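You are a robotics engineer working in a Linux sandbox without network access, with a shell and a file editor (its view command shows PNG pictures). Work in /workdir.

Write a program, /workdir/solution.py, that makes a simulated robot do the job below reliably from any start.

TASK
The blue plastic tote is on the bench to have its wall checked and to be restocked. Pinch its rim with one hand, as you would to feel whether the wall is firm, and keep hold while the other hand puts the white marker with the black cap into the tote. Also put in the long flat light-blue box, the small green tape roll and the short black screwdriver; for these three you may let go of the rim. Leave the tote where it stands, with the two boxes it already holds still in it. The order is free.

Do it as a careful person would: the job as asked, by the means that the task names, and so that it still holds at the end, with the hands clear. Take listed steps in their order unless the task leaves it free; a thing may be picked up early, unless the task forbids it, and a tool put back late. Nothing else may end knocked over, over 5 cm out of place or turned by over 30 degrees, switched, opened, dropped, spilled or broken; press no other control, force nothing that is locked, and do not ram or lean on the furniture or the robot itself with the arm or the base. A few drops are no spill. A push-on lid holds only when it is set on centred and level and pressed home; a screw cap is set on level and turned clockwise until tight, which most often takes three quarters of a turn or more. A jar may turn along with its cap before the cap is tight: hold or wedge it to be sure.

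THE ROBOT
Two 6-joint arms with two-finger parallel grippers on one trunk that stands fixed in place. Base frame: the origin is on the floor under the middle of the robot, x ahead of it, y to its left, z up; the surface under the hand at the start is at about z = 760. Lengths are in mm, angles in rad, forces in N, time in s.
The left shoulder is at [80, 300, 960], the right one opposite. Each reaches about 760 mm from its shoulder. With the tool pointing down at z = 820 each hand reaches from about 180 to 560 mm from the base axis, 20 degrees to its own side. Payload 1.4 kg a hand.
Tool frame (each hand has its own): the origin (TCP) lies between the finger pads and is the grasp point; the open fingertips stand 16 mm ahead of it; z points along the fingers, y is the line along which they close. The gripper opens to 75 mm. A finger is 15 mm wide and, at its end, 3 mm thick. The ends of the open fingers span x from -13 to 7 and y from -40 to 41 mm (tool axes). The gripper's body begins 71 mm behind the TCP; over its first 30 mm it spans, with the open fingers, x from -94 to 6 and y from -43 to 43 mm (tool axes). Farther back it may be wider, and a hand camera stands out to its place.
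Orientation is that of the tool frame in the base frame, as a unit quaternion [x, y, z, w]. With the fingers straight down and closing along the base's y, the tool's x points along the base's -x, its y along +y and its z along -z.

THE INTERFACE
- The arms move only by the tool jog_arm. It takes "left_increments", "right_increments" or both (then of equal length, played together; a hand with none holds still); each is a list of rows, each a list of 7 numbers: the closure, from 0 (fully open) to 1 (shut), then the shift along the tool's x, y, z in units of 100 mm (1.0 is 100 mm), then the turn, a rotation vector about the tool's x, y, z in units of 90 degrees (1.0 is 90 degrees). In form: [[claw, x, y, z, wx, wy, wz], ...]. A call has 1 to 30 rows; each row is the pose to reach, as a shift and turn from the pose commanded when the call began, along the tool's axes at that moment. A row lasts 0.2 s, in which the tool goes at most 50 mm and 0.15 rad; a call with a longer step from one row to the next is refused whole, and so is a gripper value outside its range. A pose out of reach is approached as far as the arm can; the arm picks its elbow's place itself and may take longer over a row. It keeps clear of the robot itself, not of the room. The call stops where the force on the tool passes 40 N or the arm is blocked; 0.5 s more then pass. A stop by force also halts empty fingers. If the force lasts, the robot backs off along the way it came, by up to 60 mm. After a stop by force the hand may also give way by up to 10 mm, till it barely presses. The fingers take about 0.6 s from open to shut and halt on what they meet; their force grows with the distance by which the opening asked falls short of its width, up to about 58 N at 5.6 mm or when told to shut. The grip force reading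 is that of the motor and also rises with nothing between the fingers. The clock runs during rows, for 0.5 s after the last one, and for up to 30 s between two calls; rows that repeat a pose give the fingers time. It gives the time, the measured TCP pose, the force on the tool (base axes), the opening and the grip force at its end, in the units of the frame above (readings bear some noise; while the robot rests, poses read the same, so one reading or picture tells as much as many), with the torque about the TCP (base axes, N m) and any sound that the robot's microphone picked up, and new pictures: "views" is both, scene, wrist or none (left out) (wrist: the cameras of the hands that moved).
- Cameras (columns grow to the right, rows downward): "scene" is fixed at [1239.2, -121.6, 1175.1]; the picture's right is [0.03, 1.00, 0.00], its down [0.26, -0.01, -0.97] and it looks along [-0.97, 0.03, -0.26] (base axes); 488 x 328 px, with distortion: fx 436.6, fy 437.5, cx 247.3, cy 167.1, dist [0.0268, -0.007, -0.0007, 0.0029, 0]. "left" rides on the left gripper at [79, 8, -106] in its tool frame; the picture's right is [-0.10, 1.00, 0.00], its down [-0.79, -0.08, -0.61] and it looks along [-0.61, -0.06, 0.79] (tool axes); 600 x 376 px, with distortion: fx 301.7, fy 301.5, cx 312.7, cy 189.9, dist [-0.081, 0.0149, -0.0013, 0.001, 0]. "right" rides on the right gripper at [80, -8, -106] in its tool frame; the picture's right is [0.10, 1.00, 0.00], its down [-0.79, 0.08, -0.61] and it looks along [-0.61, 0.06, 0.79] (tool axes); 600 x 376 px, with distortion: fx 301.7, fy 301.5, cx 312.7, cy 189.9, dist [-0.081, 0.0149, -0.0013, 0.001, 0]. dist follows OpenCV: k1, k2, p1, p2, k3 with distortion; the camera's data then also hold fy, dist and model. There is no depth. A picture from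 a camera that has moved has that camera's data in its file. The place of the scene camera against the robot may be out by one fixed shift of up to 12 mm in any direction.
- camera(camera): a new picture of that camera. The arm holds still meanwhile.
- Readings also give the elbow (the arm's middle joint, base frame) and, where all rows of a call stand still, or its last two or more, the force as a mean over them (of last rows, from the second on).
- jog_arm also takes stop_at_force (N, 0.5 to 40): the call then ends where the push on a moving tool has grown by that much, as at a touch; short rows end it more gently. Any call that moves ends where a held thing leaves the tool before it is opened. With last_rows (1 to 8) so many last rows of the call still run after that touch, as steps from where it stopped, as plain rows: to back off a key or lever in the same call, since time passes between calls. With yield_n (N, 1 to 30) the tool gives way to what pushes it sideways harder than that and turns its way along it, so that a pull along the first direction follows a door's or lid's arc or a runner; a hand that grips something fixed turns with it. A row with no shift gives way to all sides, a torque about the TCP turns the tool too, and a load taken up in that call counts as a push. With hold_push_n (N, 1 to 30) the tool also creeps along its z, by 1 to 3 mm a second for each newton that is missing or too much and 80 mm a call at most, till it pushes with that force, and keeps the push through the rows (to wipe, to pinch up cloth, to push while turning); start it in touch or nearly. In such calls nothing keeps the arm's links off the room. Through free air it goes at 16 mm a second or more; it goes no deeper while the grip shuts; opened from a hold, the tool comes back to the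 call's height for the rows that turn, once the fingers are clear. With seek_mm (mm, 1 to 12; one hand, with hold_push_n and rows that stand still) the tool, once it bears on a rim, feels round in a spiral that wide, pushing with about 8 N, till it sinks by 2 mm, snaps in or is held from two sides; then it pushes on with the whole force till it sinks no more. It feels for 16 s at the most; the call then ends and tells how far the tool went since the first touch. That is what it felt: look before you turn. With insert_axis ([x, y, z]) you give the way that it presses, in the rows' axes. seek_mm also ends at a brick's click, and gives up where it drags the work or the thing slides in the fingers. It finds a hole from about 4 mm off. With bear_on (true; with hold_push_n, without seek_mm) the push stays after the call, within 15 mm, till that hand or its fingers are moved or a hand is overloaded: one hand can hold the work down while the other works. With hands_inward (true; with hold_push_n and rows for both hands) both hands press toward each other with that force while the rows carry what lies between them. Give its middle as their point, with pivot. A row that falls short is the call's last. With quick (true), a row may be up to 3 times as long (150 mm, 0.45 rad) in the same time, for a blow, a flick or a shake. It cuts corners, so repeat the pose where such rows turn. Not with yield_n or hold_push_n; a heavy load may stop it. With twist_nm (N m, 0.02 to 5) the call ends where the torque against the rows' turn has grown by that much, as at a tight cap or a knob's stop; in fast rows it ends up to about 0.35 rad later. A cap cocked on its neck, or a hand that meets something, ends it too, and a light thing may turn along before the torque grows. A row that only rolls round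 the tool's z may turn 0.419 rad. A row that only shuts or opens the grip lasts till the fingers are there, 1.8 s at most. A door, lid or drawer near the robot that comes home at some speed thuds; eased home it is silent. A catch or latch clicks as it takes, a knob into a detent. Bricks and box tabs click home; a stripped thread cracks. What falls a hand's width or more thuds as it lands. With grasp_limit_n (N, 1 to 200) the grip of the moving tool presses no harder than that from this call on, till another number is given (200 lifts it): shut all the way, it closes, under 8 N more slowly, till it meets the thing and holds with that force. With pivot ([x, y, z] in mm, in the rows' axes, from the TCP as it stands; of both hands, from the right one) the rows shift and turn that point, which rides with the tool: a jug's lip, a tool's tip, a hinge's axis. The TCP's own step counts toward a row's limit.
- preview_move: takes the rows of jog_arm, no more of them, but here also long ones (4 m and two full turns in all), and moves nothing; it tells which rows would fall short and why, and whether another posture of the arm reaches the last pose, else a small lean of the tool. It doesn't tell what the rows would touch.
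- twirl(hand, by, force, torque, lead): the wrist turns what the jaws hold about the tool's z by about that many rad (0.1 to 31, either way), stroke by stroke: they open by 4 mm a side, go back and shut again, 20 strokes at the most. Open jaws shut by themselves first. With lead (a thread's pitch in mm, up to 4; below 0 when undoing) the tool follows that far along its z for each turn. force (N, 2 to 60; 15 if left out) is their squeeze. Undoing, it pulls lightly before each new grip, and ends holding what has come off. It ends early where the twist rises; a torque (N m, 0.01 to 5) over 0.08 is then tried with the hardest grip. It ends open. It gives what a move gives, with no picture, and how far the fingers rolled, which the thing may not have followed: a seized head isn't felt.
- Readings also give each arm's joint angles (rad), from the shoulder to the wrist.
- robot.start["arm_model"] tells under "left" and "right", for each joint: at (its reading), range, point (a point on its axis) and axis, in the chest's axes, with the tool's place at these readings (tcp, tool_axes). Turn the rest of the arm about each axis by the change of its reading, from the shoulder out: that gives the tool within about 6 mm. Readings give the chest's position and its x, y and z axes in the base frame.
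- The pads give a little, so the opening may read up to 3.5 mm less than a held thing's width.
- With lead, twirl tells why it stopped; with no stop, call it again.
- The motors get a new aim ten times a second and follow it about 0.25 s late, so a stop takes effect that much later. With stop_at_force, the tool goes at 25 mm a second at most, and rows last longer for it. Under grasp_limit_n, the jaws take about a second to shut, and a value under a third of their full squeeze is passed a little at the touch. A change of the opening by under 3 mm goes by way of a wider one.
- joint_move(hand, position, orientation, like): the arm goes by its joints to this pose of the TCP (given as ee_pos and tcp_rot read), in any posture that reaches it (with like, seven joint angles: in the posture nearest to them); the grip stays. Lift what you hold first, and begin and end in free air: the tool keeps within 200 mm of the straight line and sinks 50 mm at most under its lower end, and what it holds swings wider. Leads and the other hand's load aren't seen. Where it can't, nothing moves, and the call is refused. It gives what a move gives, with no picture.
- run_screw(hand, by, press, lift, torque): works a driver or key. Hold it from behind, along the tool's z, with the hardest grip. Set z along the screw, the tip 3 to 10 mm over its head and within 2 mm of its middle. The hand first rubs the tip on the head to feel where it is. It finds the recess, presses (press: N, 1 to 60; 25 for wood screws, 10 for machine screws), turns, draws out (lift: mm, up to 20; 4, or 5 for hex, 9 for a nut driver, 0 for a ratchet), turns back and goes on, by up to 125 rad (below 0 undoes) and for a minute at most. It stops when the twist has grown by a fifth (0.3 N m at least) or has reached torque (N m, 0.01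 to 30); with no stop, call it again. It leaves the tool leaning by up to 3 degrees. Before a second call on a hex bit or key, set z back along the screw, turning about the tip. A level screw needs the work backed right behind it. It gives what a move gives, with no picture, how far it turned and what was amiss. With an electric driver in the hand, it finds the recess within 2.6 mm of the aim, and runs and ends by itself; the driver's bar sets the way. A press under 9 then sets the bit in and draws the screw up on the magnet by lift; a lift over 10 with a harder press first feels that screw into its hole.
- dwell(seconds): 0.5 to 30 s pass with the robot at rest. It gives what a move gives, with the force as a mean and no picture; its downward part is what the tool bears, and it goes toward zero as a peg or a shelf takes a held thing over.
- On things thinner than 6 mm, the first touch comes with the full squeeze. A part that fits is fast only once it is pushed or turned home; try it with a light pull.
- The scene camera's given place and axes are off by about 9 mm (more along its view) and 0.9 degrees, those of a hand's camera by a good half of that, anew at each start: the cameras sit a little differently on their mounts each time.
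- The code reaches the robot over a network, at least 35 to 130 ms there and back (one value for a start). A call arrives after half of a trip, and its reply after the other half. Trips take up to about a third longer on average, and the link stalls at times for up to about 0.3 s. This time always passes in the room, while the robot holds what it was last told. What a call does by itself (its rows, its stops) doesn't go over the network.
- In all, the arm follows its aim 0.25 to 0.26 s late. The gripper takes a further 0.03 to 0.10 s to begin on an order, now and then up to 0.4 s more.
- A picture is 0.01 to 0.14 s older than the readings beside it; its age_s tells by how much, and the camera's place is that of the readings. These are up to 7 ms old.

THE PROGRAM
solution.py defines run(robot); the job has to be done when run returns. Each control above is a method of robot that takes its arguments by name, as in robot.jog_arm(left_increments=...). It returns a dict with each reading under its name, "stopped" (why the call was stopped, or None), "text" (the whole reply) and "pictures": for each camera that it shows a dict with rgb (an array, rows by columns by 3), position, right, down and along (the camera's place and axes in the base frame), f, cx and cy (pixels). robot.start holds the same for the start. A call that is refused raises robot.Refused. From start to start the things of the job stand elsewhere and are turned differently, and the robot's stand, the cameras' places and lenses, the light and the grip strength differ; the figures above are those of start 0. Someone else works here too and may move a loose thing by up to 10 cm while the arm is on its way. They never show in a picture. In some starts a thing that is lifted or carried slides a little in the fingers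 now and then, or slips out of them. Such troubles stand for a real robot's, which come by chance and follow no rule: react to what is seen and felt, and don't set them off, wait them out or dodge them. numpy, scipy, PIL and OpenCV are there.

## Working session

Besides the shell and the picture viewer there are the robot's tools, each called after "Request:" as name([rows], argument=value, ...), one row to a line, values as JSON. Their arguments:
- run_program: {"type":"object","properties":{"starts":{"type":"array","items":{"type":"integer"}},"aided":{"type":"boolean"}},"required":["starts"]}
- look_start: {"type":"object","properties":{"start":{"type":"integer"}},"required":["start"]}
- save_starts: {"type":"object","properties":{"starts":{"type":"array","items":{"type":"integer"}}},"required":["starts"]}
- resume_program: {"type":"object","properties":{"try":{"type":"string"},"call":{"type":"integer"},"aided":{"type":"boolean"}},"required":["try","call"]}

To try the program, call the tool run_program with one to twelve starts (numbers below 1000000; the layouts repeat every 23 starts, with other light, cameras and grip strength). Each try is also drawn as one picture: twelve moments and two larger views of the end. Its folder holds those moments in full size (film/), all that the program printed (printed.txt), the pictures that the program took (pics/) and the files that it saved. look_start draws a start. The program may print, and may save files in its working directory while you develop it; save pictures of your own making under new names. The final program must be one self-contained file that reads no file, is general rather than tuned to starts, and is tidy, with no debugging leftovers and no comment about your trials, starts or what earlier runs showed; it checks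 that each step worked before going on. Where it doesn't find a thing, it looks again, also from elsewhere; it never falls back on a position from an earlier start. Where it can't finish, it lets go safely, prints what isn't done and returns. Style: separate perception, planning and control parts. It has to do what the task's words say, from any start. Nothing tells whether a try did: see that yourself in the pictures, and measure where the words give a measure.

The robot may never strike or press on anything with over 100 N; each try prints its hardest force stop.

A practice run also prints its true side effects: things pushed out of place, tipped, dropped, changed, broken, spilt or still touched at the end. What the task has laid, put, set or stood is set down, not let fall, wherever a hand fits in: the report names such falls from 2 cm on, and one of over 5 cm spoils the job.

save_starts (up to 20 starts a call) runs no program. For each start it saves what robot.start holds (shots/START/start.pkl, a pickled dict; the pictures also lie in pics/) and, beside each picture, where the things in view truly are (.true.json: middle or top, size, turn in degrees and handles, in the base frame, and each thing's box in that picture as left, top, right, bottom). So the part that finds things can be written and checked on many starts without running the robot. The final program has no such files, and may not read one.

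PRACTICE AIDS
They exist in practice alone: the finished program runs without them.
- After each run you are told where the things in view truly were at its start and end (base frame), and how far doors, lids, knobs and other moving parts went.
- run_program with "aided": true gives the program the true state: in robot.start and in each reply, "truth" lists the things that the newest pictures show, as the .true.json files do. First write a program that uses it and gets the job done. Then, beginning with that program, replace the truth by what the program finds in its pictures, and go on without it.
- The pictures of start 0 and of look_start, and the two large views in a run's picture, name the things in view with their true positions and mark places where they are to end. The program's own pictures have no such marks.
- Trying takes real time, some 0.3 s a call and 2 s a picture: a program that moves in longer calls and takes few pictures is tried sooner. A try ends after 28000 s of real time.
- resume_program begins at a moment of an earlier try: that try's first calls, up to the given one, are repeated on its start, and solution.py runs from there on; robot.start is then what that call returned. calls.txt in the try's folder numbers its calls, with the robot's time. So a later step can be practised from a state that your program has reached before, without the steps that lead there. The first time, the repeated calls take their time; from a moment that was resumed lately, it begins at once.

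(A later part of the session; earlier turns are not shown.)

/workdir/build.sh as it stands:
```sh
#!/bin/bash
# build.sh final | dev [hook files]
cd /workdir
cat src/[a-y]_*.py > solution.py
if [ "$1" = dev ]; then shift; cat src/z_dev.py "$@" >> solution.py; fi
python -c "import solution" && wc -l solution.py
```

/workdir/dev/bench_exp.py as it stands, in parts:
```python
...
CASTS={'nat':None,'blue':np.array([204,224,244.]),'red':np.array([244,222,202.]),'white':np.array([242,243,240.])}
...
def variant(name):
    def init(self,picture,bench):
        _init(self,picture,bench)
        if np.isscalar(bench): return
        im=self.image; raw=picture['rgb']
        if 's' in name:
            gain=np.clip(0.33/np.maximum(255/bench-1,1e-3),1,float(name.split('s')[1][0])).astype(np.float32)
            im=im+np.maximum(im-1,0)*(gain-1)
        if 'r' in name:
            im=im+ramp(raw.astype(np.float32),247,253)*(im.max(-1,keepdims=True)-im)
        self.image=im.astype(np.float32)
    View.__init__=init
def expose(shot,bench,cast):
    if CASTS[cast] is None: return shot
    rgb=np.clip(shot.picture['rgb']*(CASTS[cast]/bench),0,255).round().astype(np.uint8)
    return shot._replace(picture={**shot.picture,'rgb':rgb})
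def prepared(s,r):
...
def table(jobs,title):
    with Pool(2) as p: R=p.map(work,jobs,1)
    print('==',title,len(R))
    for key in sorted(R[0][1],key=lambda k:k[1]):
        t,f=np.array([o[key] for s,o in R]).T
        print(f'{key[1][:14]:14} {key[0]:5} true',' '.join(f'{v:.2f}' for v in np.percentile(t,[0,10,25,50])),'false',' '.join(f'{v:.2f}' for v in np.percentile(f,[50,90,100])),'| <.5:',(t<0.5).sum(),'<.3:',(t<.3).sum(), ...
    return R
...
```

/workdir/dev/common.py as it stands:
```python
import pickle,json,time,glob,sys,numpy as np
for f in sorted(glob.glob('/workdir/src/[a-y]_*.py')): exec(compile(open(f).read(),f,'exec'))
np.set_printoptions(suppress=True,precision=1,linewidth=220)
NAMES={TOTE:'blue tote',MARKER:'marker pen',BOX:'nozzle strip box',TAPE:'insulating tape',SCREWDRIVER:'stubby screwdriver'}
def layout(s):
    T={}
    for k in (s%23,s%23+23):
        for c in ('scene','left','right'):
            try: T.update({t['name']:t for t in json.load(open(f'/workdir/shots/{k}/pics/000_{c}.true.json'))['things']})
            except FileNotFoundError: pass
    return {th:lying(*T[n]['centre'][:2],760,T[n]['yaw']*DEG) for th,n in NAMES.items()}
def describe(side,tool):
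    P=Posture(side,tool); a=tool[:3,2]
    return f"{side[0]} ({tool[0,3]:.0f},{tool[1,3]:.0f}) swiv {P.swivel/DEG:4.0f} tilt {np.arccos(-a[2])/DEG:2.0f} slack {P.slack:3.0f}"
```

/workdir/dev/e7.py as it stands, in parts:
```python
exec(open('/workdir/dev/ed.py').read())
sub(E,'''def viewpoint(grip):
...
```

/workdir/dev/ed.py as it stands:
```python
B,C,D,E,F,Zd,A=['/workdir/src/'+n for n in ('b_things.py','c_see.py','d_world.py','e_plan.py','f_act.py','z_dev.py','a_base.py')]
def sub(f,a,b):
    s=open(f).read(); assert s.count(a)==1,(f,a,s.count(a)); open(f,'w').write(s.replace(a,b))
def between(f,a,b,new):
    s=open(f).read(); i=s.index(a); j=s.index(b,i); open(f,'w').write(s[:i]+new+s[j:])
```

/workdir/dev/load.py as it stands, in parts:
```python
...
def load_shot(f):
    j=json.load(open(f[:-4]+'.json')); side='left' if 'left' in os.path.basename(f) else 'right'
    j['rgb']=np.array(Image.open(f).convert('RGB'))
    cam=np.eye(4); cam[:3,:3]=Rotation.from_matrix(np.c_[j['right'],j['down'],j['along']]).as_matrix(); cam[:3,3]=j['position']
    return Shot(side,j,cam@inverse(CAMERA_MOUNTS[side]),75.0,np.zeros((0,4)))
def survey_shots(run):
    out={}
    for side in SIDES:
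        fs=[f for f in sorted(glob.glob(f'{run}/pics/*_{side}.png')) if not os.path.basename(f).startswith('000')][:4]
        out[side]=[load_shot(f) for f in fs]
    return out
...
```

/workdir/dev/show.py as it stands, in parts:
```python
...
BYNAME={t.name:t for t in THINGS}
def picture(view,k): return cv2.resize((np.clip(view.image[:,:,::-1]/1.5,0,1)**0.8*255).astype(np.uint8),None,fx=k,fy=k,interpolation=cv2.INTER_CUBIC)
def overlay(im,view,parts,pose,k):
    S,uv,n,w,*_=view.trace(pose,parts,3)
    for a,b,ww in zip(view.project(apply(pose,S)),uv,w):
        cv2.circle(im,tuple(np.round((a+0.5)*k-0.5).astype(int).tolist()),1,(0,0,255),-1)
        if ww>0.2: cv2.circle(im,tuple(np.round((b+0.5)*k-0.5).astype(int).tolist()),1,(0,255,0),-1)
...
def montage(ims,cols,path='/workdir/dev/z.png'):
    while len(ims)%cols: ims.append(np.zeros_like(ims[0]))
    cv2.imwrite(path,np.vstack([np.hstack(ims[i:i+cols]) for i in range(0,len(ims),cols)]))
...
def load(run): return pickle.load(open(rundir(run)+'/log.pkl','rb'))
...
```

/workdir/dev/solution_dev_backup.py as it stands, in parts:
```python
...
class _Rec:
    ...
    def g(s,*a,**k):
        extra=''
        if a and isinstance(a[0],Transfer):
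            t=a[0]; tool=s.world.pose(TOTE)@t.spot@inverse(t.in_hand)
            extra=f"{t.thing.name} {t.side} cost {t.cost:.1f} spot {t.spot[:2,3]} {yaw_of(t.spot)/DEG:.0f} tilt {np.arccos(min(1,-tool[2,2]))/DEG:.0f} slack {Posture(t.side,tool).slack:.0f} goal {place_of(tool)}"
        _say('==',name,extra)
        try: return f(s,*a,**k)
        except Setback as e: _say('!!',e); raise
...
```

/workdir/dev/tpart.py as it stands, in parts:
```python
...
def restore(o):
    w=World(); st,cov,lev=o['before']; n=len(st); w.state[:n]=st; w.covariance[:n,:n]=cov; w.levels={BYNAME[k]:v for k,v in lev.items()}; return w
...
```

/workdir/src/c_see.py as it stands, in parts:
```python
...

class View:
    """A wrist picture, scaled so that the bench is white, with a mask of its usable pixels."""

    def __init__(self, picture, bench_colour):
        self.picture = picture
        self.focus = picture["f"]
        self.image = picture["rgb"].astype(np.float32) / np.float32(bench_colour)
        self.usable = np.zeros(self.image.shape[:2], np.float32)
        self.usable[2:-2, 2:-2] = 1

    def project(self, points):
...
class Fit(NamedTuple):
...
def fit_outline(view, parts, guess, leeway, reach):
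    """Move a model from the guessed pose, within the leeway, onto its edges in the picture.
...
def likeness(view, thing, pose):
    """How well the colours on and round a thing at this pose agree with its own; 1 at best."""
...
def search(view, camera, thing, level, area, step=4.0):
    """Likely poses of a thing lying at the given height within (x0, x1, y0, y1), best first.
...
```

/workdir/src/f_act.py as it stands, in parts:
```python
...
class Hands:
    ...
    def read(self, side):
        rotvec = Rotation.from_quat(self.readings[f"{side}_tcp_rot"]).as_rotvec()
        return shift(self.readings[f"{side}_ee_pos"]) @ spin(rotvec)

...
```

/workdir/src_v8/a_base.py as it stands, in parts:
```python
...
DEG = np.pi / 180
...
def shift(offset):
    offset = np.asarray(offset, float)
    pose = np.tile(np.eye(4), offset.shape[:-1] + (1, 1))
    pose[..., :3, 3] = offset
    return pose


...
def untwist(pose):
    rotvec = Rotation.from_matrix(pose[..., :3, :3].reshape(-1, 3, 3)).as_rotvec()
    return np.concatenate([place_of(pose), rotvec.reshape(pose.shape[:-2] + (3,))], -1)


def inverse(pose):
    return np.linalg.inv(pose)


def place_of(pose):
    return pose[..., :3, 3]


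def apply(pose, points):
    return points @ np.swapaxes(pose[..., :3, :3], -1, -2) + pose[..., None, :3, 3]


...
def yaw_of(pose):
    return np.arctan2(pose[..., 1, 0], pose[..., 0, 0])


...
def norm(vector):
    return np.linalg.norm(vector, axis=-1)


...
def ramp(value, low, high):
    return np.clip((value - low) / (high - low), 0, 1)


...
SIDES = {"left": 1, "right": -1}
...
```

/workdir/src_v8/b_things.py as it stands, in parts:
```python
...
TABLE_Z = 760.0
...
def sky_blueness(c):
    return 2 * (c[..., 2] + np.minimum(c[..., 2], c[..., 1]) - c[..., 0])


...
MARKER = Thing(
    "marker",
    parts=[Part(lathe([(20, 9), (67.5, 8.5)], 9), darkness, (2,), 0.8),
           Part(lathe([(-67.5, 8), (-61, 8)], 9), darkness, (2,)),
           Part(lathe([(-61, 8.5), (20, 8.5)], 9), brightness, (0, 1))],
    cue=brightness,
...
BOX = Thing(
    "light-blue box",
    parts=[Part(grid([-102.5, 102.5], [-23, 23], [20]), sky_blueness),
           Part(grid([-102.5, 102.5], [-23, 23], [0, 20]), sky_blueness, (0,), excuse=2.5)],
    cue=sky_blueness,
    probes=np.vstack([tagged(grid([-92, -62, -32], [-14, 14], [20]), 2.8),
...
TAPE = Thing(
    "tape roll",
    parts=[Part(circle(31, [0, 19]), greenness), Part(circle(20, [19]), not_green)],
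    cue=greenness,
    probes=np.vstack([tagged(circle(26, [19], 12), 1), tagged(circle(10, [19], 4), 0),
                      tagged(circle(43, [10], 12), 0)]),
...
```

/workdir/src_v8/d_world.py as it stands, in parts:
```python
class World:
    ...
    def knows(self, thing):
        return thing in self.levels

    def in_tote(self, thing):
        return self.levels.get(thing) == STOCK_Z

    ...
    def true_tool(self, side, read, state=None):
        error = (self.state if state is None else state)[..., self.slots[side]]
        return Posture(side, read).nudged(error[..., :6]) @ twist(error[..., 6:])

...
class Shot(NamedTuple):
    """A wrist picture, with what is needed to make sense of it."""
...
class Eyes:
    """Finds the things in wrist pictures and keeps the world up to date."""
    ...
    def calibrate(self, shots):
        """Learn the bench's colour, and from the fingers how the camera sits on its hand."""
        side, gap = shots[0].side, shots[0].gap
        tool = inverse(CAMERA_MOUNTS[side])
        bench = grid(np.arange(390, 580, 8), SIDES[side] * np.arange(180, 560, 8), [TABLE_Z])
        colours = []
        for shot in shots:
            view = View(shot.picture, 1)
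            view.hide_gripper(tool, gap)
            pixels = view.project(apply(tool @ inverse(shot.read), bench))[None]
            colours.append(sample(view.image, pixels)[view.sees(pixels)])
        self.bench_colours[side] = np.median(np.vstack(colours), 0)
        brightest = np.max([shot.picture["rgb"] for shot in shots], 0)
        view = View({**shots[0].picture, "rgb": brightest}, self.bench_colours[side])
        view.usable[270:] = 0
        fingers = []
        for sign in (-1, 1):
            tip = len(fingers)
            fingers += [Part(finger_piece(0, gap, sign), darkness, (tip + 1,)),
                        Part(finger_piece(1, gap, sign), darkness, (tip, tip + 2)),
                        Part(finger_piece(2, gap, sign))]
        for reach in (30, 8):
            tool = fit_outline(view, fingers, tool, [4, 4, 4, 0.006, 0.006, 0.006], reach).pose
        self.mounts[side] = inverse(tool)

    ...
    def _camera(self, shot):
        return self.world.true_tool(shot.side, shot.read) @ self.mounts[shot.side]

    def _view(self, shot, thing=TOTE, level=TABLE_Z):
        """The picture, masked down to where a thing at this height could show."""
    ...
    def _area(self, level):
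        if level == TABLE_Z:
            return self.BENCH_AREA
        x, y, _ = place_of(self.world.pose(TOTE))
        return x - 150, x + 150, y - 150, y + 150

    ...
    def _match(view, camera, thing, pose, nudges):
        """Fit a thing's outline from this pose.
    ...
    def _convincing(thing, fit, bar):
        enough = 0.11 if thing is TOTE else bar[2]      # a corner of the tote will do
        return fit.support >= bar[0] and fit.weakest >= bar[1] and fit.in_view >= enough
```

```bash
cd /workdir && cat > dev/t4.py <<'E'
exec(open('/workdir/dev/bench_exp.py').read().split("if __name__")[0])
def detail(s,cast,name,thing):
    s,r,b=next(o for o in B if o[0]==s)
    w,e=prepared(s,r); S=survey_shots(r); T=layout(s)
    shots=[expose(x,b[side],cast) for side in SIDES for x in S[side]]
    e.bench_colours={side:b[side] if CASTS[cast] is None else CASTS[cast] for side in SIDES}
    variant(name); own=shots[:4] if thing in (BOX,TAPE) else shots[4:]
    print(s,cast,name,thing.name,'truth',place_of(T[thing])[:2],round(yaw_of(T[thing])/DEG))
    for k,shot in enumerate(own):
        view,camera=e._view(shot,thing,TABLE_Z),e._camera(shot)
        for pose in search(view,camera,thing,TABLE_Z,e._area(TABLE_Z)):
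            f=e._match(view,camera,thing,pose,e.NUDGES[:1]); l=likeness(view,thing,f.pose); P=camera@f.pose
            if f.merit*np.sqrt(l)>0.25: print(f'   {k} q{f.merit*np.sqrt(l):.2f} s{f.support:.2f} w{f.weakest:.2f} v{f.in_view:.2f} l{l:.2f}',place_of(P)[:2].round(),round(yaw_of(P)/DEG))
if __name__=='__main__':
    detail(157,'nat','0',MARKER); detail(203,'nat','0',MARKER)
    jobs=[(o,'red',['s3','s3r'],[BOX.name]) for o in B if 200<=o[0]<=222]
    for s,o in table(jobs,'red'):
        if o['s3r',BOX.name][0]<0.7: print(s,o); detail(s,'red','s3',BOX); detail(s,'red','s3r',BOX)
E
export OMP_NUM_THREADS=1 OPENBLAS_NUM_THREADS=1; time python dev/t4.py
```

```text
157 nat 0 marker truth [ 469. -383.] -3
   0 q0.58 s0.78 w0.70 v1.00 l0.80 [ 522. -390.] -4
   0 q0.34 s0.69 w0.45 v0.70 l0.70 [ 481. -387.] 176
   1 q0.41 s0.68 w0.50 v1.00 l0.72 [ 537. -408.] -4
   1 q0.35 s0.59 w0.50 v1.00 l0.71 [ 494. -404.] 176
   2 q0.78 s0.96 w0.95 v0.70 l0.90 [ 494. -356.] -5
203 nat 0 marker truth [ 469. -383.] -3
   0 q0.37 s0.69 w0.50 v0.73 l0.70 [ 476. -407.] 175
   0 q0.61 s0.79 w0.78 v1.00 l0.76 [ 516. -411.] -5
   1 q0.40 s0.66 w0.50 v1.00 l0.73 [ 525. -427.] -5
   1 q0.33 s0.58 w0.50 v1.00 l0.63 [ 482. -423.] 175
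   2 q0.60 s0.85 w0.75 v0.71 l0.85 [ 517. -385.] -6
   3 q0.41 s0.80 w0.80 v0.49 l0.87 [ 514. -406.] -6
== red 23
light-blue box s3    true 0.56 0.87 0.87 0.88 false 0.35 0.48 0.60 | <.5: 0 <.3: 0 wrong: []
light-blue box s3r   true 0.50 0.61 0.86 0.92 false 0.35 0.44 0.64 | <.5: 0 <.3: 0 wrong: []
209 {('s3', 'light-blue box'): (np.float64(0.8912877645828565), np.float64(0.1590428314316972)), ('s3r', 'light-blue box'): (np.float64(0.5797099752463597), np.float64(0.19764826329300994))}
209 red s3 light-blue box truth [398. 342.] -33
   1 q0.89 s0.98 w0.97 v0.96 l0.86 [386. 357.] -31
   1 q0.41 s0.93 w0.29 v0.96 l0.68 [397. 362.] 149
   2 q0.28 s0.98 w0.98 v0.43 l0.30 [398. 353.] -31
   3 q0.86 s0.99 w1.00 v0.99 l0.75 [387. 356.] -32
209 red s3r light-blue box truth [398. 342.] -33
   1 q0.58 s0.91 w0.62 v0.96 l0.64 [386. 357.] -31
   1 q0.34 s0.87 w0.20 v0.96 l0.77 [413. 352.] -31
   2 q0.29 s0.98 w0.98 v0.43 l0.30 [404. 353.] -31
   3 q0.56 s0.94 w0.68 v0.99 l0.51 [387. 356.] -32
   3 q0.26 s0.91 w0.17 v0.99 l0.51 [404. 354.] -30
213 {('s3', 'light-blue box'): (np.float64(0.5615975315305608), np.float64(0.26280680071421936)), ('s3r', 'light-blue box'): (np.float64(0.5165290290775421), np.float64(0.25311845104717384))}
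213 red s3 light-blue box truth [431. 265.] -109
   1 q0.26 s0.83 w0.25 v0.83 l0.40 [418. 214.] -109
   1 q0.56 s0.99 w1.00 v1.00 l0.32 [437. 272.] -108
   2 q0.42 s0.98 w0.97 v0.62 l0.32 [439. 268.] -108
   3 q0.47 s0.91 w0.81 v1.00 l0.32 [438. 273.] -108
213 red s3r light-blue box truth [431. 265.] -109
   1 q0.25 s0.82 w0.25 v0.84 l0.38 [418. 213.] -109
   1 q0.52 s0.99 w1.00 v1.00 l0.27 [437. 272.] -108
   2 q0.38 s0.97 w0.97 v0.62 l0.27 [439. 268.] -109
   3 q0.37 s0.84 w0.70 v1.00 l0.27 [438. 272.] -108
222 {('s3', 'light-blue box'): (np.float64(0.6745757967156112), np.float64(0.33586713239298965)), ('s3r', 'light-blue box'): (np.float64(0.502576846025461), np.float64(0.2999333728111084))}
222 red s3 light-blue box truth [496. 229.] 84
   0 q0.63 s0.96 w0.93 v1.00 l0.46 [504. 233.] 81
   1 q0.67 s0.99 w1.00 v1.00 l0.46 [502. 228.] 83
   1 q0.34 s0.80 w0.38 v0.95 l0.46 [500. 264.] 83
   2 q0.67 s0.99 w1.00 v1.00 l0.46 [502. 231.] 83
   3 q0.67 s0.99 w1.00 v0.93 l0.46 [500. 231.] 84
   3 q0.27 s0.73 w0.38 v0.97 l0.36 [501. 276.] 84
222 red s3r light-blue box truth [496. 229.] 84
   1 q0.50 s0.98 w0.97 v1.00 l0.27 [501. 229.] 83
   1 q0.30 s0.82 w0.50 v0.94 l0.27 [505. 267.] 84
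   3 q0.36 s0.83 w0.67 v0.93 l0.27 [500. 231.] 84
real	0m33.823s
user	0m55.711s
sys	0m1.659s
```

```bash
cd /workdir && python - <<'E'
s=open('dev/bench_exp.py').read()
s=s.replace("        self.image=im.astype","        if 'b' in name:\n            im=im+ramp(raw.astype(np.float32),247,253)*(im.max(-1,keepdims=True)-im)*[0,1,1]\n        self.image=im.astype")
open('dev/bench_exp.py','w').write(s)
E
export OMP_NUM_THREADS=1 OPENBLAS_NUM_THREADS=1; time python dev/bench_exp.py s3b,s5b
```

```text
== bright 20
light-blue box s3b   true 0.77 0.82 0.85 0.91 false 0.36 0.49 0.54 | <.5: 0 <.3: 0 wrong: []
light-blue box s5b   true 0.70 0.84 0.89 0.91 false 0.36 0.49 0.50 | <.5: 0 <.3: 0 wrong: []
marker         s3b   true 0.34 0.73 0.75 0.85 false 0.21 0.36 0.66 | <.5: 1 <.3: 0 wrong: [157]
marker         s5b   true 0.34 0.69 0.75 0.87 false 0.20 0.32 0.66 | <.5: 1 <.3: 0 wrong: [157]
== blue 23
light-blue box s3b   true 0.69 0.83 0.84 0.87 false 0.44 0.59 0.60 | <.5: 0 <.3: 0 wrong: []
light-blue box s5b   true 0.76 0.87 0.90 0.91 false 0.36 0.53 0.64 | <.5: 0 <.3: 0 wrong: []
marker         s3b   true 0.38 0.64 0.75 0.84 false 0.23 0.52 0.60 | <.5: 1 <.3: 0 wrong: [203]
marker         s5b   true 0.38 0.64 0.77 0.84 false 0.23 0.52 0.61 | <.5: 1 <.3: 0 wrong: [203]
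== red 23
light-blue box s3b   true 0.56 0.85 0.87 0.88 false 0.35 0.49 0.58 | <.5: 0 <.3: 0 wrong: []
light-blue box s5b   true 0.43 0.81 0.90 0.95 false 0.36 0.42 0.50 | <.5: 1 <.3: 0 wrong: []
marker         s3b   true 0.38 0.66 0.76 0.84 false 0.23 0.52 0.61 | <.5: 1 <.3: 0 wrong: [203]
marker         s5b   true 0.38 0.67 0.77 0.84 false 0.24 0.52 0.60 | <.5: 1 <.3: 0 wrong: [203]
== white 23
light-blue box s3b   true 0.52 0.73 0.75 0.77 false 0.31 0.40 0.45 | <.5: 0 <.3: 0 wrong: []
light-blue box s5b   true 0.68 0.75 0.90 0.92 false 0.42 0.58 0.64 | <.5: 0 <.3: 0 wrong: []
marker         s3b   true 0.38 0.65 0.73 0.82 false 0.23 0.52 0.60 | <.5: 1 <.3: 0 wrong: [203]
marker         s5b   true 0.38 0.63 0.77 0.87 false 0.26 0.51 0.59 | <.5: 1 <.3: 0 wrong: [203]
real	3m26.480s
user	6m27.909s
sys	0m12.184s
```

```bash
cd /workdir && python - <<'E'
exec(open('dev/ed.py').read())
sub(C,'''class View:
    """A wrist picture, scaled so that the bench is white, with a mask of its usable pixels."""
''','''def balanced(rgb, bench_colour):
    """A picture's colours, scaled so that the bench is (1, 1, 1).

    In a bright picture little room is left above the bench's colour, so the highlights are
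    stretched; green or blue that is burnt out counts as no less than the other channels.
    """
    image = rgb / bench_colour
    stretch = 0.33 / np.clip(255 / bench_colour - 1, 0.08, 0.33)
    image += np.maximum(image - 1, 0) * (stretch - 1)
    image += ramp(rgb * [0.0, 1.0, 1.0], 247, 253) * (image.max(-1, keepdims=True) - image)
    return image.astype(np.float32)


class View:
    """A wrist picture in balanced colours, with a mask of its usable pixels."""
''')
sub(C,'''        self.image = picture["rgb"].astype(np.float32) / np.float32(bench_colour)
''','''        self.image = balanced(picture["rgb"], bench_colour)
''')
sub(D,'''            view = View(shot.picture, 1)
''','''            view = View(shot.picture, np.ones(3))
''')
E
python - <<'E'
import numpy as np,time
exec(open('/workdir/dev/load.py').read())
s=load_shot('/workdir/runs/032_start406/pics/003_left.png'); b=np.float32([198,215,234])
t=time.time()
for _ in range(10): balanced(s.picture['rgb'],b)
print((time.time()-t)/10)
t=time.time()
for _ in range(10): s.picture['rgb'].astype(np.float32)/b
print((time.time()-t)/10)
E
sed -n 1,30p dev/tpart.py
```

```text
0.027851462364196777
0.0016717910766601562
exec(open('/workdir/dev/show.py').read())
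def restore(o):
    w=World(); st,cov,lev=o['before']; n=len(st); w.state[:n]=st; w.covariance[:n,:n]=cov; w.levels={BYNAME[k]:v for k,v in lev.items()}; return w
if __name__=='__main__':
  rows=[]
  for d in sorted(glob.glob('/workdir/runs/01[4589]*')):
    log=pickle.load(open(d+'/log.pkl','rb'))
    for i,o in enumerate(log['obs']):
        if not o['bystanders'] or o['wanted']==['blue tote'] or 'blue tote' not in o['fits']: continue
        f=Fit(*o['fits']['blue tote'])
        if f.in_view<0.05: continue
        w=restore(o); shot=Shot(*o['shot'])
        s=w._weigh(TOTE,shot,o['mount'],f)[2] if f.support>0 else -1
        rows.append((f.in_view,f.support,f.weakest,s,d[-12:],i))
  for lo,hi in ((.05,.11),(.11,.2),(.2,.31),(.31,1)):
    R=[r for r in rows if lo<=r[0]<hi]; ok=[r for r in R if r[1]>=.7 and r[2]>=.6]
    print(lo,hi,len(R),len(ok),np.percentile([r[3] for r in ok],[50,90,99,100]),[r[3:] for r in ok if r[3]>25])
  print([r for r in rows if '019' in r[4]][:12])
```

```bash
cd /workdir && python - <<'E'
exec(open('dev/ed.py').read())
between(C,"    image = rgb / bench_colour\n","\n\nclass View",'''    levels = np.arange(256)[None, :, None]
    colours = levels / bench_colour
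    colours += np.maximum(colours - 1, 0) * (0.33 / np.clip(255 / bench_colour - 1, 0.08, 0.33) - 1)
    image, burnt = (cv2.LUT(np.ascontiguousarray(rgb, np.uint8), np.float32(table))
                    for table in (colours, ramp(levels * [0, 1, 1], 247, 253)))
    return image + burnt * (np.max(cv2.split(image), 0)[..., None] - image)
''')
E
cat > dev/t5.py <<'E'
exec(open('/workdir/dev/tpart.py').read().split("if __name__=='__main__':\n  rows")[0])
from multiprocessing import Pool
cv2.setNumThreads(1)
_new=balanced
def _old(rgb,b): return rgb.astype(np.float32)/np.float32(b)
CASTS={'nat':None,'blue':np.array([204,224,244.]),'red':np.array([244,222,202.]),'white':np.array([242,243,240.])}
def work(d):
    global balanced
    log=pickle.load(open(d+'/log.pkl','rb')); out=[]
    for i,o in enumerate(log['obs']):
        if not o['bystanders'] or o['held'] or len(o['before'][0])>42: continue
        thing=BYNAME[o['wanted'][0]]; w=restore(o)
        if not w.knows(thing) or thing.name not in o['seen']: continue
        shot=Shot(*o['shot']); res={}
        for cast,C in CASTS.items():
            sh=shot if C is None else shot._replace(picture={**shot.picture,'rgb':np.clip(shot.picture['rgb']*(C/o['bench']),0,255).round().astype(np.uint8)})
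            for nm,fn in (('old',_old),('new',_new)):
                balanced=fn; e=Eyes(w); e.mounts={shot.side:o['mount']}; e.bench_colours={shot.side:o['bench'] if C is None else C}
                v=e._view(sh,thing,w.levels[thing]); f=e._match(v,e._camera(sh),thing,w.pose(thing),e.NUDGES)
                res[cast,nm]=(e._convincing(thing,f,e.FAIR),f.support,f.weakest,norm(place_of(f.pose)-place_of(o['fits'][thing.name][0])))
        out.append((d[-12:],i,thing.name+(' (in)' if w.in_tote(thing) else ''),res))
    return out
if __name__=='__main__':
    ds=sorted(glob.glob('/workdir/runs/024*')+glob.glob('/workdir/runs/027*')+glob.glob('/workdir/runs/015*'))
    with Pool(2) as p: R=sum(p.map(work,ds,1),[])
    pickle.dump(R,open('/workdir/dev/t5.pkl','wb'))
    for th in sorted({r[2] for r in R}):
        Q=[r for r in R if r[2]==th]; print(th,len(Q))
        for cast in CASTS:
            print('   ',f'{cast:6}',*[f"| {nm} miss {sum(not r[3][cast,nm][0] for r in Q):2d} s10 {np.percentile([r[3][cast,nm][1] for r in Q],10):.2f} w10 {np.percentile([r[3][cast,nm][2] for r in Q],10):.2f} d50/90/max "+' '.join(f'{v:.1f}' for v in np.percentile([r[3][cast,nm][3] for r in Q if r[3][cast,nm][0]],[50,90,100])) for nm in ('old','new')])
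E
export OMP_NUM_THREADS=1 OPENBLAS_NUM_THREADS=1; time python dev/t5.py
```

```text
blue tote 66
    nat    | old miss  0 s10 0.93 w10 0.74 d50/90/max 0.0 0.1 13.7 | new miss  0 s10 0.93 w10 0.70 d50/90/max 0.0 0.3 13.6
    blue   | old miss  0 s10 0.93 w10 0.73 d50/90/max 0.0 0.5 13.7 | new miss  0 s10 0.93 w10 0.75 d50/90/max 0.1 0.8 13.6
    red    | old miss  0 s10 0.93 w10 0.75 d50/90/max 0.1 0.3 13.7 | new miss  0 s10 0.93 w10 0.73 d50/90/max 0.1 0.5 13.6
    white  | old miss  0 s10 0.92 w10 0.75 d50/90/max 0.1 0.6 13.7 | new miss  0 s10 0.93 w10 0.74 d50/90/max 0.2 0.9 13.6
light-blue box 82
    nat    | old miss  2 s10 0.87 w10 0.68 d50/90/max 0.1 1.0 11.8 | new miss  1 s10 0.88 w10 0.82 d50/90/max 0.6 2.6 32.7
    blue   | old miss 15 s10 0.56 w10 0.27 d50/90/max 1.3 3.3 25.8 | new miss  1 s10 0.88 w10 0.81 d50/90/max 1.0 2.2 33.0
    red    | old miss  2 s10 0.88 w10 0.80 d50/90/max 0.3 1.6 23.8 | new miss  1 s10 0.90 w10 0.82 d50/90/max 0.6 1.9 31.6
    white  | old miss  9 s10 0.75 w10 0.29 d50/90/max 1.2 3.6 49.6 | new miss  2 s10 0.87 w10 0.76 d50/90/max 1.0 3.3 75.0
light-blue box (in) 22
    nat    | old miss  0 s10 0.89 w10 0.81 d50/90/max 0.5 1.8 5.2 | new miss  0 s10 0.87 w10 0.85 d50/90/max 1.0 3.2 31.1
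    blue   | old miss  1 s10 0.71 w10 0.58 d50/90/max 1.3 28.3 30.0 | new miss  0 s10 0.83 w10 0.65 d50/90/max 1.2 12.6 45.1
    red    | old miss  0 s10 0.90 w10 0.81 d50/90/max 0.6 2.2 3.6 | new miss  0 s10 0.92 w10 0.84 d50/90/max 1.1 1.7 9.7
    white  | old miss  0 s10 0.86 w10 0.73 d50/90/max 1.0 4.4 28.4 | new miss  0 s10 0.81 w10 0.59 d50/90/max 1.2 7.3 28.4
marker 71
    nat    | old miss  0 s10 0.88 w10 0.82 d50/90/max 0.1 1.4 4.0 | new miss  0 s10 0.88 w10 0.82 d50/90/max 0.1 1.5 4.0
    blue   | old miss  0 s10 0.88 w10 0.82 d50/90/max 0.1 1.3 4.0 | new miss  0 s10 0.89 w10 0.82 d50/90/max 0.2 2.0 4.0
    red    | old miss  0 s10 0.88 w10 0.82 d50/90/max 0.2 1.3 4.0 | new miss  0 s10 0.88 w10 0.82 d50/90/max 0.2 1.9 4.0
    white  | old miss  0 s10 0.89 w10 0.82 d50/90/max 0.2 1.3 4.0 | new miss  0 s10 0.88 w10 0.82 d50/90/max 0.3 1.8 4.7
marker (in) 22
    nat    | old miss  0 s10 0.78 w10 0.65 d50/90/max 0.4 0.7 13.4 | new miss  0 s10 0.79 w10 0.66 d50/90/max 0.4 0.8 1.1
    blue   | old miss  0 s10 0.77 w10 0.60 d50/90/max 0.3 0.6 0.9 | new miss  0 s10 0.78 w10 0.59 d50/90/max 0.4 0.8 1.2
    red    | old miss  0 s10 0.78 w10 0.58 d50/90/max 0.4 0.8 2.4 | new miss  0 s10 0.79 w10 0.66 d50/90/max 0.4 0.9 1.1
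    white  | old miss  0 s10 0.78 w10 0.60 d50/90/max 0.3 0.6 0.7 | new miss  0 s10 0.76 w10 0.64 d50/90/max 0.4 0.8 2.1
screwdriver 78
    nat    | old miss  1 s10 0.82 w10 0.48 d50/90/max 0.0 0.8 1.7 | new miss  1 s10 0.82 w10 0.48 d50/90/max 0.0 1.1 1.7
    blue   | old miss  1 s10 0.82 w10 0.53 d50/90/max 0.0 0.8 2.1 | new miss  1 s10 0.82 w10 0.50 d50/90/max 0.1 1.0 2.1
    red    | old miss  1 s10 0.82 w10 0.49 d50/90/max 0.0 1.1 2.1 | new miss  1 s10 0.82 w10 0.46 d50/90/max 0.1 1.0 1.7
    white  | old miss  1 s10 0.82 w10 0.50 d50/90/max 0.0 0.8 2.0 | new miss  1 s10 0.82 w10 0.52 d50/90/max 0.1 0.7 2.1
screwdriver (in) 22
    nat    | old miss  0 s10 0.82 w10 0.51 d50/90/max 0.4 1.2 5.8 | new miss  0 s10 0.82 w10 0.50 d50/90/max 0.3 1.1 3.9
    blue   | old miss  0 s10 0.81 w10 0.50 d50/90/max 0.3 0.7 4.0 | new miss  0 s10 0.79 w10 0.50 d50/90/max 0.3 0.8 1.0
    red    | old miss  0 s10 0.80 w10 0.50 d50/90/max 0.4 0.9 3.0 | new miss  0 s10 0.80 w10 0.50 d50/90/max 0.4 0.8 3.0
    white  | old miss  0 s10 0.82 w10 0.50 d50/90/max 0.4 1.0 5.9 | new miss  0 s10 0.81 w10 0.50 d50/90/max 0.3 0.8 3.9
tape roll 80
    nat    | old miss  0 s10 0.97 w10 0.93 d50/90/max 0.0 0.1 0.5 | new miss  0 s10 0.97 w10 0.93 d50/90/max 0.0 0.2 1.0
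    blue   | old miss  0 s10 0.97 w10 0.93 d50/90/max 0.0 0.1 0.5 | new miss  0 s10 0.97 w10 0.93 d50/90/max 0.0 0.2 0.4
    red    | old miss  0 s10 0.97 w10 0.92 d50/90/max 0.0 0.3 0.6 | new miss  0 s10 0.97 w10 0.91 d50/90/max 0.0 0.2 0.7
    white  | old miss  0 s10 0.97 w10 0.92 d50/90/max 0.0 0.3 0.6 | new miss  0 s10 0.97 w10 0.91 d50/90/max 0.0 0.3 1.1
tape roll (in) 22
    nat    | old miss  0 s10 0.88 w10 0.66 d50/90/max 0.1 0.4 0.4 | new miss  0 s10 0.88 w10 0.66 d50/90/max 0.1 0.3 0.4
    blue   | old miss  0 s10 0.87 w10 0.66 d50/90/max 0.1 0.4 0.4 | new miss  0 s10 0.88 w10 0.66 d50/90/max 0.1 0.3 0.4
    red    | old miss  0 s10 0.87 w10 0.66 d50/90/max 0.1 0.4 0.4 | new miss  0 s10 0.87 w10 0.66 d50/90/max 0.2 0.4 0.5
    white  | old miss  0 s10 0.87 w10 0.66 d50/90/max 0.1 0.3 0.4 | new miss  0 s10 0.88 w10 0.66 d50/90/max 0.2 0.3 0.4
real	3m0.164s
user	5m39.133s
sys	0m6.673s
```

```bash
cd /workdir && python - <<'E'
import pickle
R=pickle.load(open('dev/t5.pkl','rb'))
for d,i,th,res in R:
    if 'box' in th and any((not v[0]) or v[3]>7 for k,v in res.items() if k[1]=='new'):
        print(d,i,th,*[f"{k[0]}/{k[1]}:{'ok' if v[0] else 'NO'} s{v[1]:.2f} w{v[2]:.2f} d{v[3]:.0f} |" for k,v in res.items() if k[1]=='new' or k[0]=='nat'])
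E
```

```text
015_start149 52 light-blue box (in) nat/old:ok s0.80 w0.53 d0 | nat/new:ok s0.80 w0.53 d0 | blue/new:ok s0.82 w0.65 d45 | red/new:ok s0.81 w0.53 d0 | white/new:ok s0.79 w0.51 d0 |
015_start150 50 light-blue box nat/old:NO s0.24 w0.14 d48 | nat/new:ok s0.93 w0.86 d33 | blue/new:ok s0.92 w0.86 d33 | red/new:NO s0.53 w0.03 d41 | white/new:ok s0.90 w0.75 d32 |
015_start150 54 light-blue box nat/old:ok s0.92 w0.84 d0 | nat/new:ok s0.92 w0.84 d2 | blue/new:ok s0.92 w0.84 d0 | red/new:ok s0.90 w0.81 d2 | white/new:ok s0.72 w0.57 d20 |
015_start155 50 light-blue box nat/old:ok s0.99 w0.98 d0 | nat/new:ok s0.98 w0.97 d0 | blue/new:ok s0.97 w0.97 d0 | red/new:ok s0.96 w0.93 d8 | white/new:ok s0.97 w0.94 d1 |
015_start172 52 light-blue box (in) nat/old:ok s0.92 w0.89 d4 | nat/new:ok s0.93 w0.91 d3 | blue/new:ok s0.91 w0.71 d13 | red/new:ok s0.94 w0.89 d10 | white/new:ok s0.94 w0.89 d10 |
024_start300 56 light-blue box nat/old:ok s0.77 w0.42 d0 | nat/new:ok s0.99 w1.00 d22 | blue/new:ok s0.99 w1.00 d22 | red/new:ok s0.98 w0.98 d23 | white/new:ok s0.99 w1.00 d23 |
024_start300 60 light-blue box (in) nat/old:ok s0.91 w0.88 d0 | nat/new:ok s0.87 w0.85 d31 | blue/new:ok s0.89 w0.85 d30 | red/new:ok s0.93 w0.88 d1 | white/new:ok s0.86 w0.86 d28 |
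024_start303 49 light-blue box nat/old:NO s0.75 w0.22 d1 | nat/new:NO s0.65 w0.05 d74 | blue/new:NO s0.64 w0.11 d24 | red/new:ok s0.72 w0.64 d32 | white/new:ok s0.66 w0.40 d75 |
024_start303 55 light-blue box nat/old:ok s0.95 w0.82 d1 | nat/new:ok s0.99 w1.00 d3 | blue/new:ok s0.99 w1.00 d2 | red/new:ok s0.99 w1.00 d1 | white/new:NO s0.84 w0.27 d1 |
024_start303 57 light-blue box nat/old:ok s0.87 w0.81 d0 | nat/new:ok s0.74 w0.65 d29 | blue/new:ok s0.89 w0.82 d0 | red/new:ok s0.87 w0.82 d0 | white/new:ok s0.87 w0.82 d0 |
024_start310 48 light-blue box nat/old:ok s0.97 w0.91 d12 | nat/new:ok s0.97 w0.91 d12 | blue/new:ok s0.98 w0.94 d12 | red/new:ok s0.99 w1.00 d13 | white/new:ok s0.95 w0.82 d13 |
024_start310 52 light-blue box (in) nat/old:ok s0.97 w0.97 d0 | nat/new:ok s0.97 w0.97 d0 | blue/new:ok s0.81 w0.51 d7 | red/new:ok s0.96 w0.94 d2 | white/new:ok s0.81 w0.51 d8 |
024_start311 56 light-blue box nat/old:ok s0.80 w0.38 d1 | nat/new:ok s0.85 w0.68 d1 | blue/new:ok s0.83 w0.61 d1 | red/new:ok s0.82 w0.50 d0 | white/new:NO s0.46 w0.28 d21 |
```

```bash
cd /workdir && cat > dev/t6.py <<'E'
exec(open('/workdir/dev/t5.py').read().split("if __name__=='__main__':\n    ds")[0])
ims=[]
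for a in sys.argv[1:]:
    run,i=a.split(':'); o=load(run)['obs'][int(i)]; thing=BYNAME[o['wanted'][0]]; w=restore(o); shot=Shot(*o['shot'])
    for nm,fn in (('old',_old),('new',_new)):
        balanced=fn; e=Eyes(w); e.mounts={shot.side:o['mount']}; e.bench_colours={shot.side:o['bench']}
        v=e._view(shot,thing,w.levels[thing]); f=e._match(v,e._camera(shot),thing,w.pose(thing),e.NUDGES)
        im=picture(v,1); overlay(im,v,thing.parts,f.pose,1); cv2.putText(im,f'{a} {nm} s{f.support:.2f} w{f.weakest:.2f} v{f.in_view:.2f}',(5,20),0,0.6,(0,255,255),2); ims.append(im)
        if nm=='new': ims.append(cv2.cvtColor((np.clip((sky_blueness(v.image)-1)/3,0,1)*255).astype(np.uint8),cv2.COLOR_GRAY2BGR))
montage(ims,3)
E
python dev/t6.py 24.300:56 24.300:60 24.303:57 24.303:49
```

```text
(no output)
```

View /workdir/dev/z.png

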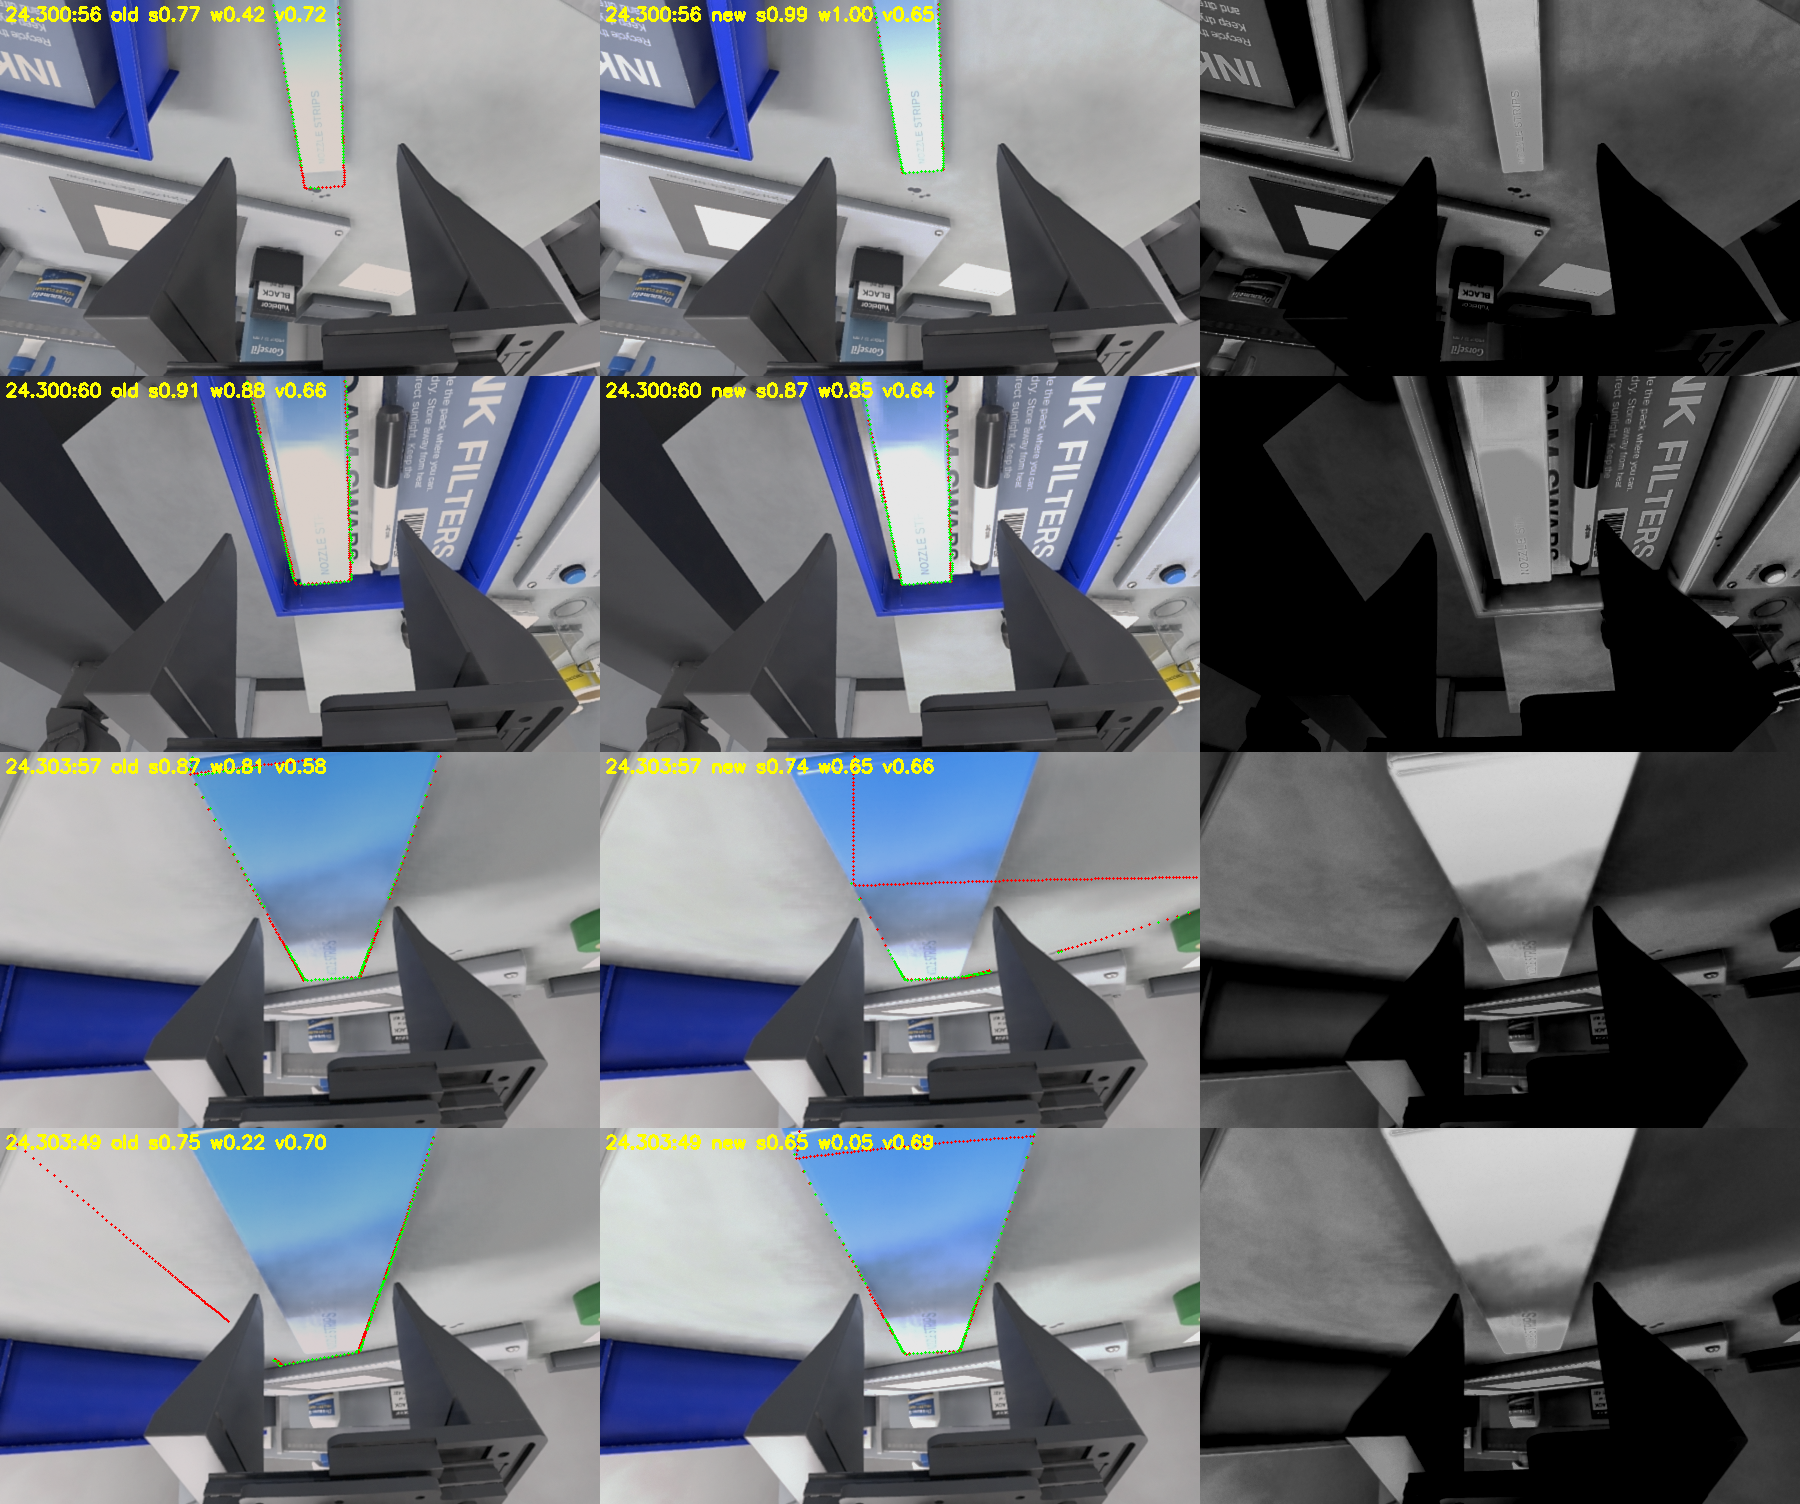

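```bash
cd /workdir && cat > dev/t7.py <<'E'
exec(open('/workdir/dev/t5.py').read().split("if __name__=='__main__':\n    ds")[0])
o=load('24.303')['obs'][57]; thing=BOX; w=restore(o); shot=Shot(*o['shot'])
e=Eyes(w); e.mounts={shot.side:o['mount']}; e.bench_colours={shot.side:o['bench']}
v=e._view(shot,thing,w.levels[thing]); cam=e._camera(shot); g=inverse(cam)@w.pose(thing)
for n in e.NUDGES:
    f=fit_outline(v,thing.parts,g@shift(n),[12,12,8,.04,.04,.12],20); d=untwist(inverse(g)@f.pose)
    print(n,f's{f.support:.2f} w{f.weakest:.2f} v{f.in_view:.2f} m{f.merit:.2f}',d[:3],d[3:]/DEG)
rows=[]
for d in sorted(glob.glob('/workdir/runs/02[45789]*')+glob.glob('/workdir/runs/01[45]*')):
    log=pickle.load(open(d+'/log.pkl','rb'))
    for i,o in enumerate(log['obs']):
        if len(o['before'][0])>42: continue
        shot=Shot(*o['shot']); w=restore(o); cam=w.true_tool(shot.side,shot.read)@o['mount']
        for n in o['seen']:
            if n not in o['fits'] or n not in BYNAME or not w.knows(BYNAME[n]): continue
            f=Fit(*o['fits'][n]); t=untwist(inverse(w.pose(BYNAME[n]))@cam@f.pose)
            rows.append((d[-12:],i,n,o['bystanders'],t,f.support,f.weakest,f.in_view))
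for n in sorted({r[2] for r in rows}):
    T=np.array([r[4] for r in rows if r[2]==n and r[3]])
    print(n,len(T),'z',np.percentile(abs(T[:,2]),[50,90,99,100]),'tilt',np.percentile(norm(T[:,3:5])/DEG,[50,90,99,100]),'yaw',np.percentile(abs(T[:,5])/DEG,[50,90,99,100]))
for r in rows:
    if norm(r[4][3:5])>12*DEG or abs(r[4][2])>30: print(r[:4],r[4][:3],r[4][3:]/DEG,np.round(r[5:],2)*100)
E
python dev/t7.py
```

```text
[0. 0. 0.] s0.82 w0.55 v0.54 m0.41 [-0.8 -1.3 -1.2] [-0.5  0.4 -0.1]
[14.  0.  0.] s0.54 w0.03 v0.73 m0.09 [-8.8 -1.3 -2.3] [-0.3  0.1 -0.1]
[ 7.  12.1  0. ] s0.36 w0.02 v0.99 m0.06 [-22.   -0.9  -2. ] [ 2.   0.2 -0.2]
[-7.  12.1  0. ] s0.37 w0.02 v0.99 m0.06 [-23.   -0.9  -2.1] [ 2.4  0.2 -0.2]
[-14.   0.   0.] s0.45 w0.04 v0.74 m0.08 [-13.6  -1.1  -2. ] [ 1.   0.2 -0.2]
[ -7.  -12.1   0. ] s0.42 w0.14 v0.87 m0.16 [ -3.4 -10.3  15.4] [-0.9 -9.3 -4.7]
[  7.  -12.1   0. ] s0.58 w0.20 v0.73 m0.24 [30.1 -8.5 11.2] [-1.5 -1.7 -1. ]
[28.  0.  0.] s0.48 w0.03 v0.73 m0.08 [-9.7 -1.2 -2.1] [ 0.5  0.2 -0.1]
[22.7 16.5  0. ] s0.20 w0.11 v0.60 m0.05 [ 8.8 21.3  5.3] [3.5 0.3 1.7]
[ 8.7 26.6  0. ] s0.19 w0.10 v0.56 m0.04 [ 9.1 27.1  3.6] [3.3 1.4 5.1]
[-8.7 26.6  0. ] s0.20 w0.11 v0.90 m0.07 [-13.   24.8   3.5] [ 2.1 -0.7  2.6]
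[-22.7  16.5   0. ] s0.29 w0.22 v0.88 m0.13 [-17.9  18.   -0.2] [ 1.3  0.7 -1. ]
[-28.   0.   0.] s0.41 w0.03 v0.94 m0.07 [-20.4  -1.   -2.1] [ 1.8  0.2 -0.2]
[-22.7 -16.5   0. ] s0.22 w0.03 v0.74 m0.04 [ -5.4 -24.5  10.3] [-0.8 -6.5 -8.9]
[ -8.7 -26.6   0. ] s0.12 w0.04 v0.65 m0.02 [ -7.1 -28.7  -0.5] [ 0.3 -0.8 -5.7]
[  8.7 -26.6   0. ] s0.14 w0.08 v0.47 m0.02 [  8.2 -29.3   2. ] [ 0.5 -0.5 -6.6]
[ 22.7 -16.5   0. ] s0.65 w0.13 v0.65 m0.19 [61.2 -7.7  9.7] [-0.3  0.6  0.2]
blue tote 923 z [ 2.2  5.7 10.1 15.1] tilt [0.5 1.4 3.2 5.7] yaw [ 0.3  1.3  3.3 11.7]
light-blue box 312 z [ 1.5  6.5 16.7 17.8] tilt [ 0.6  2.8  8.6 13. ] yaw [0.2 0.8 2.1 9.4]
light-blue box on its edge 3 z [6.3 8.6 9.1 9.1] tilt [3.2 3.3 3.3 3.3] yaw [0.1 0.4 0.5 0.5]
marker 377 z [1.6 3.4 6.7 8.3] tilt [0.7 1.4 2.1 3.1] yaw [ 0.4  1.5  2.4 20.2]
screwdriver 324 z [ 1.9  4.4  6.6 12. ] tilt [0.6 1.4 2.1 2.7] yaw [ 1.   2.8 13.1 21.3]
tape roll 332 z [ 2.1  4.2  8.1 10.4] tilt [0.6 1.1 1.5 1.6] yaw [0.5 1.1 2.  2.3]
('029_start332', 45, 'light-blue box', True) [ 0.6 -3.5 -3.1] [-13.    0.6  -0.4] [94. 90. 51.]
```

```bash
cd /workdir && cat > dev/t8.py <<'E'
exec(open('/workdir/dev/t5.py').read().split("if __name__=='__main__':\n    ds")[0])
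o=load('24.303')['obs'][57]; thing=BOX; w=restore(o); shot=Shot(*o['shot'])
e=Eyes(w); e.mounts={shot.side:o['mount']}; e.bench_colours={shot.side:o['bench']}
v=e._view(shot,thing,w.levels[thing]); cam=e._camera(shot); g=inverse(cam)@w.pose(thing)
f=e._match(v,cam,thing,w.pose(thing),e.NUDGES); d=untwist(inverse(g)@f.pose)
print(f's{f.support:.2f} w{f.weakest:.2f} v{f.in_view:.2f} m{f.merit:.2f}',d[:3],d[3:]/DEG, apply(f.pose,thing.points)[:,2], apply(g,thing.points)[:,2])
E
python dev/t8.py
```

```text
s0.74 w0.65 v0.66 m0.50 [ 17.9 -11.5  17.5] [-1.3 -8.1 -4.3] [229.3 228.8  27.1  26.6 232.6 229.3 232.1 228.8  30.3  27.1  29.8  26.6] [244.4 247.   49.3  51.9 250.5 244.4 253.1 247.   55.4  49.3  57.9  51.9]
```

```bash
cd /workdir && ./build.sh dev
```

```text
1883 solution.py
```

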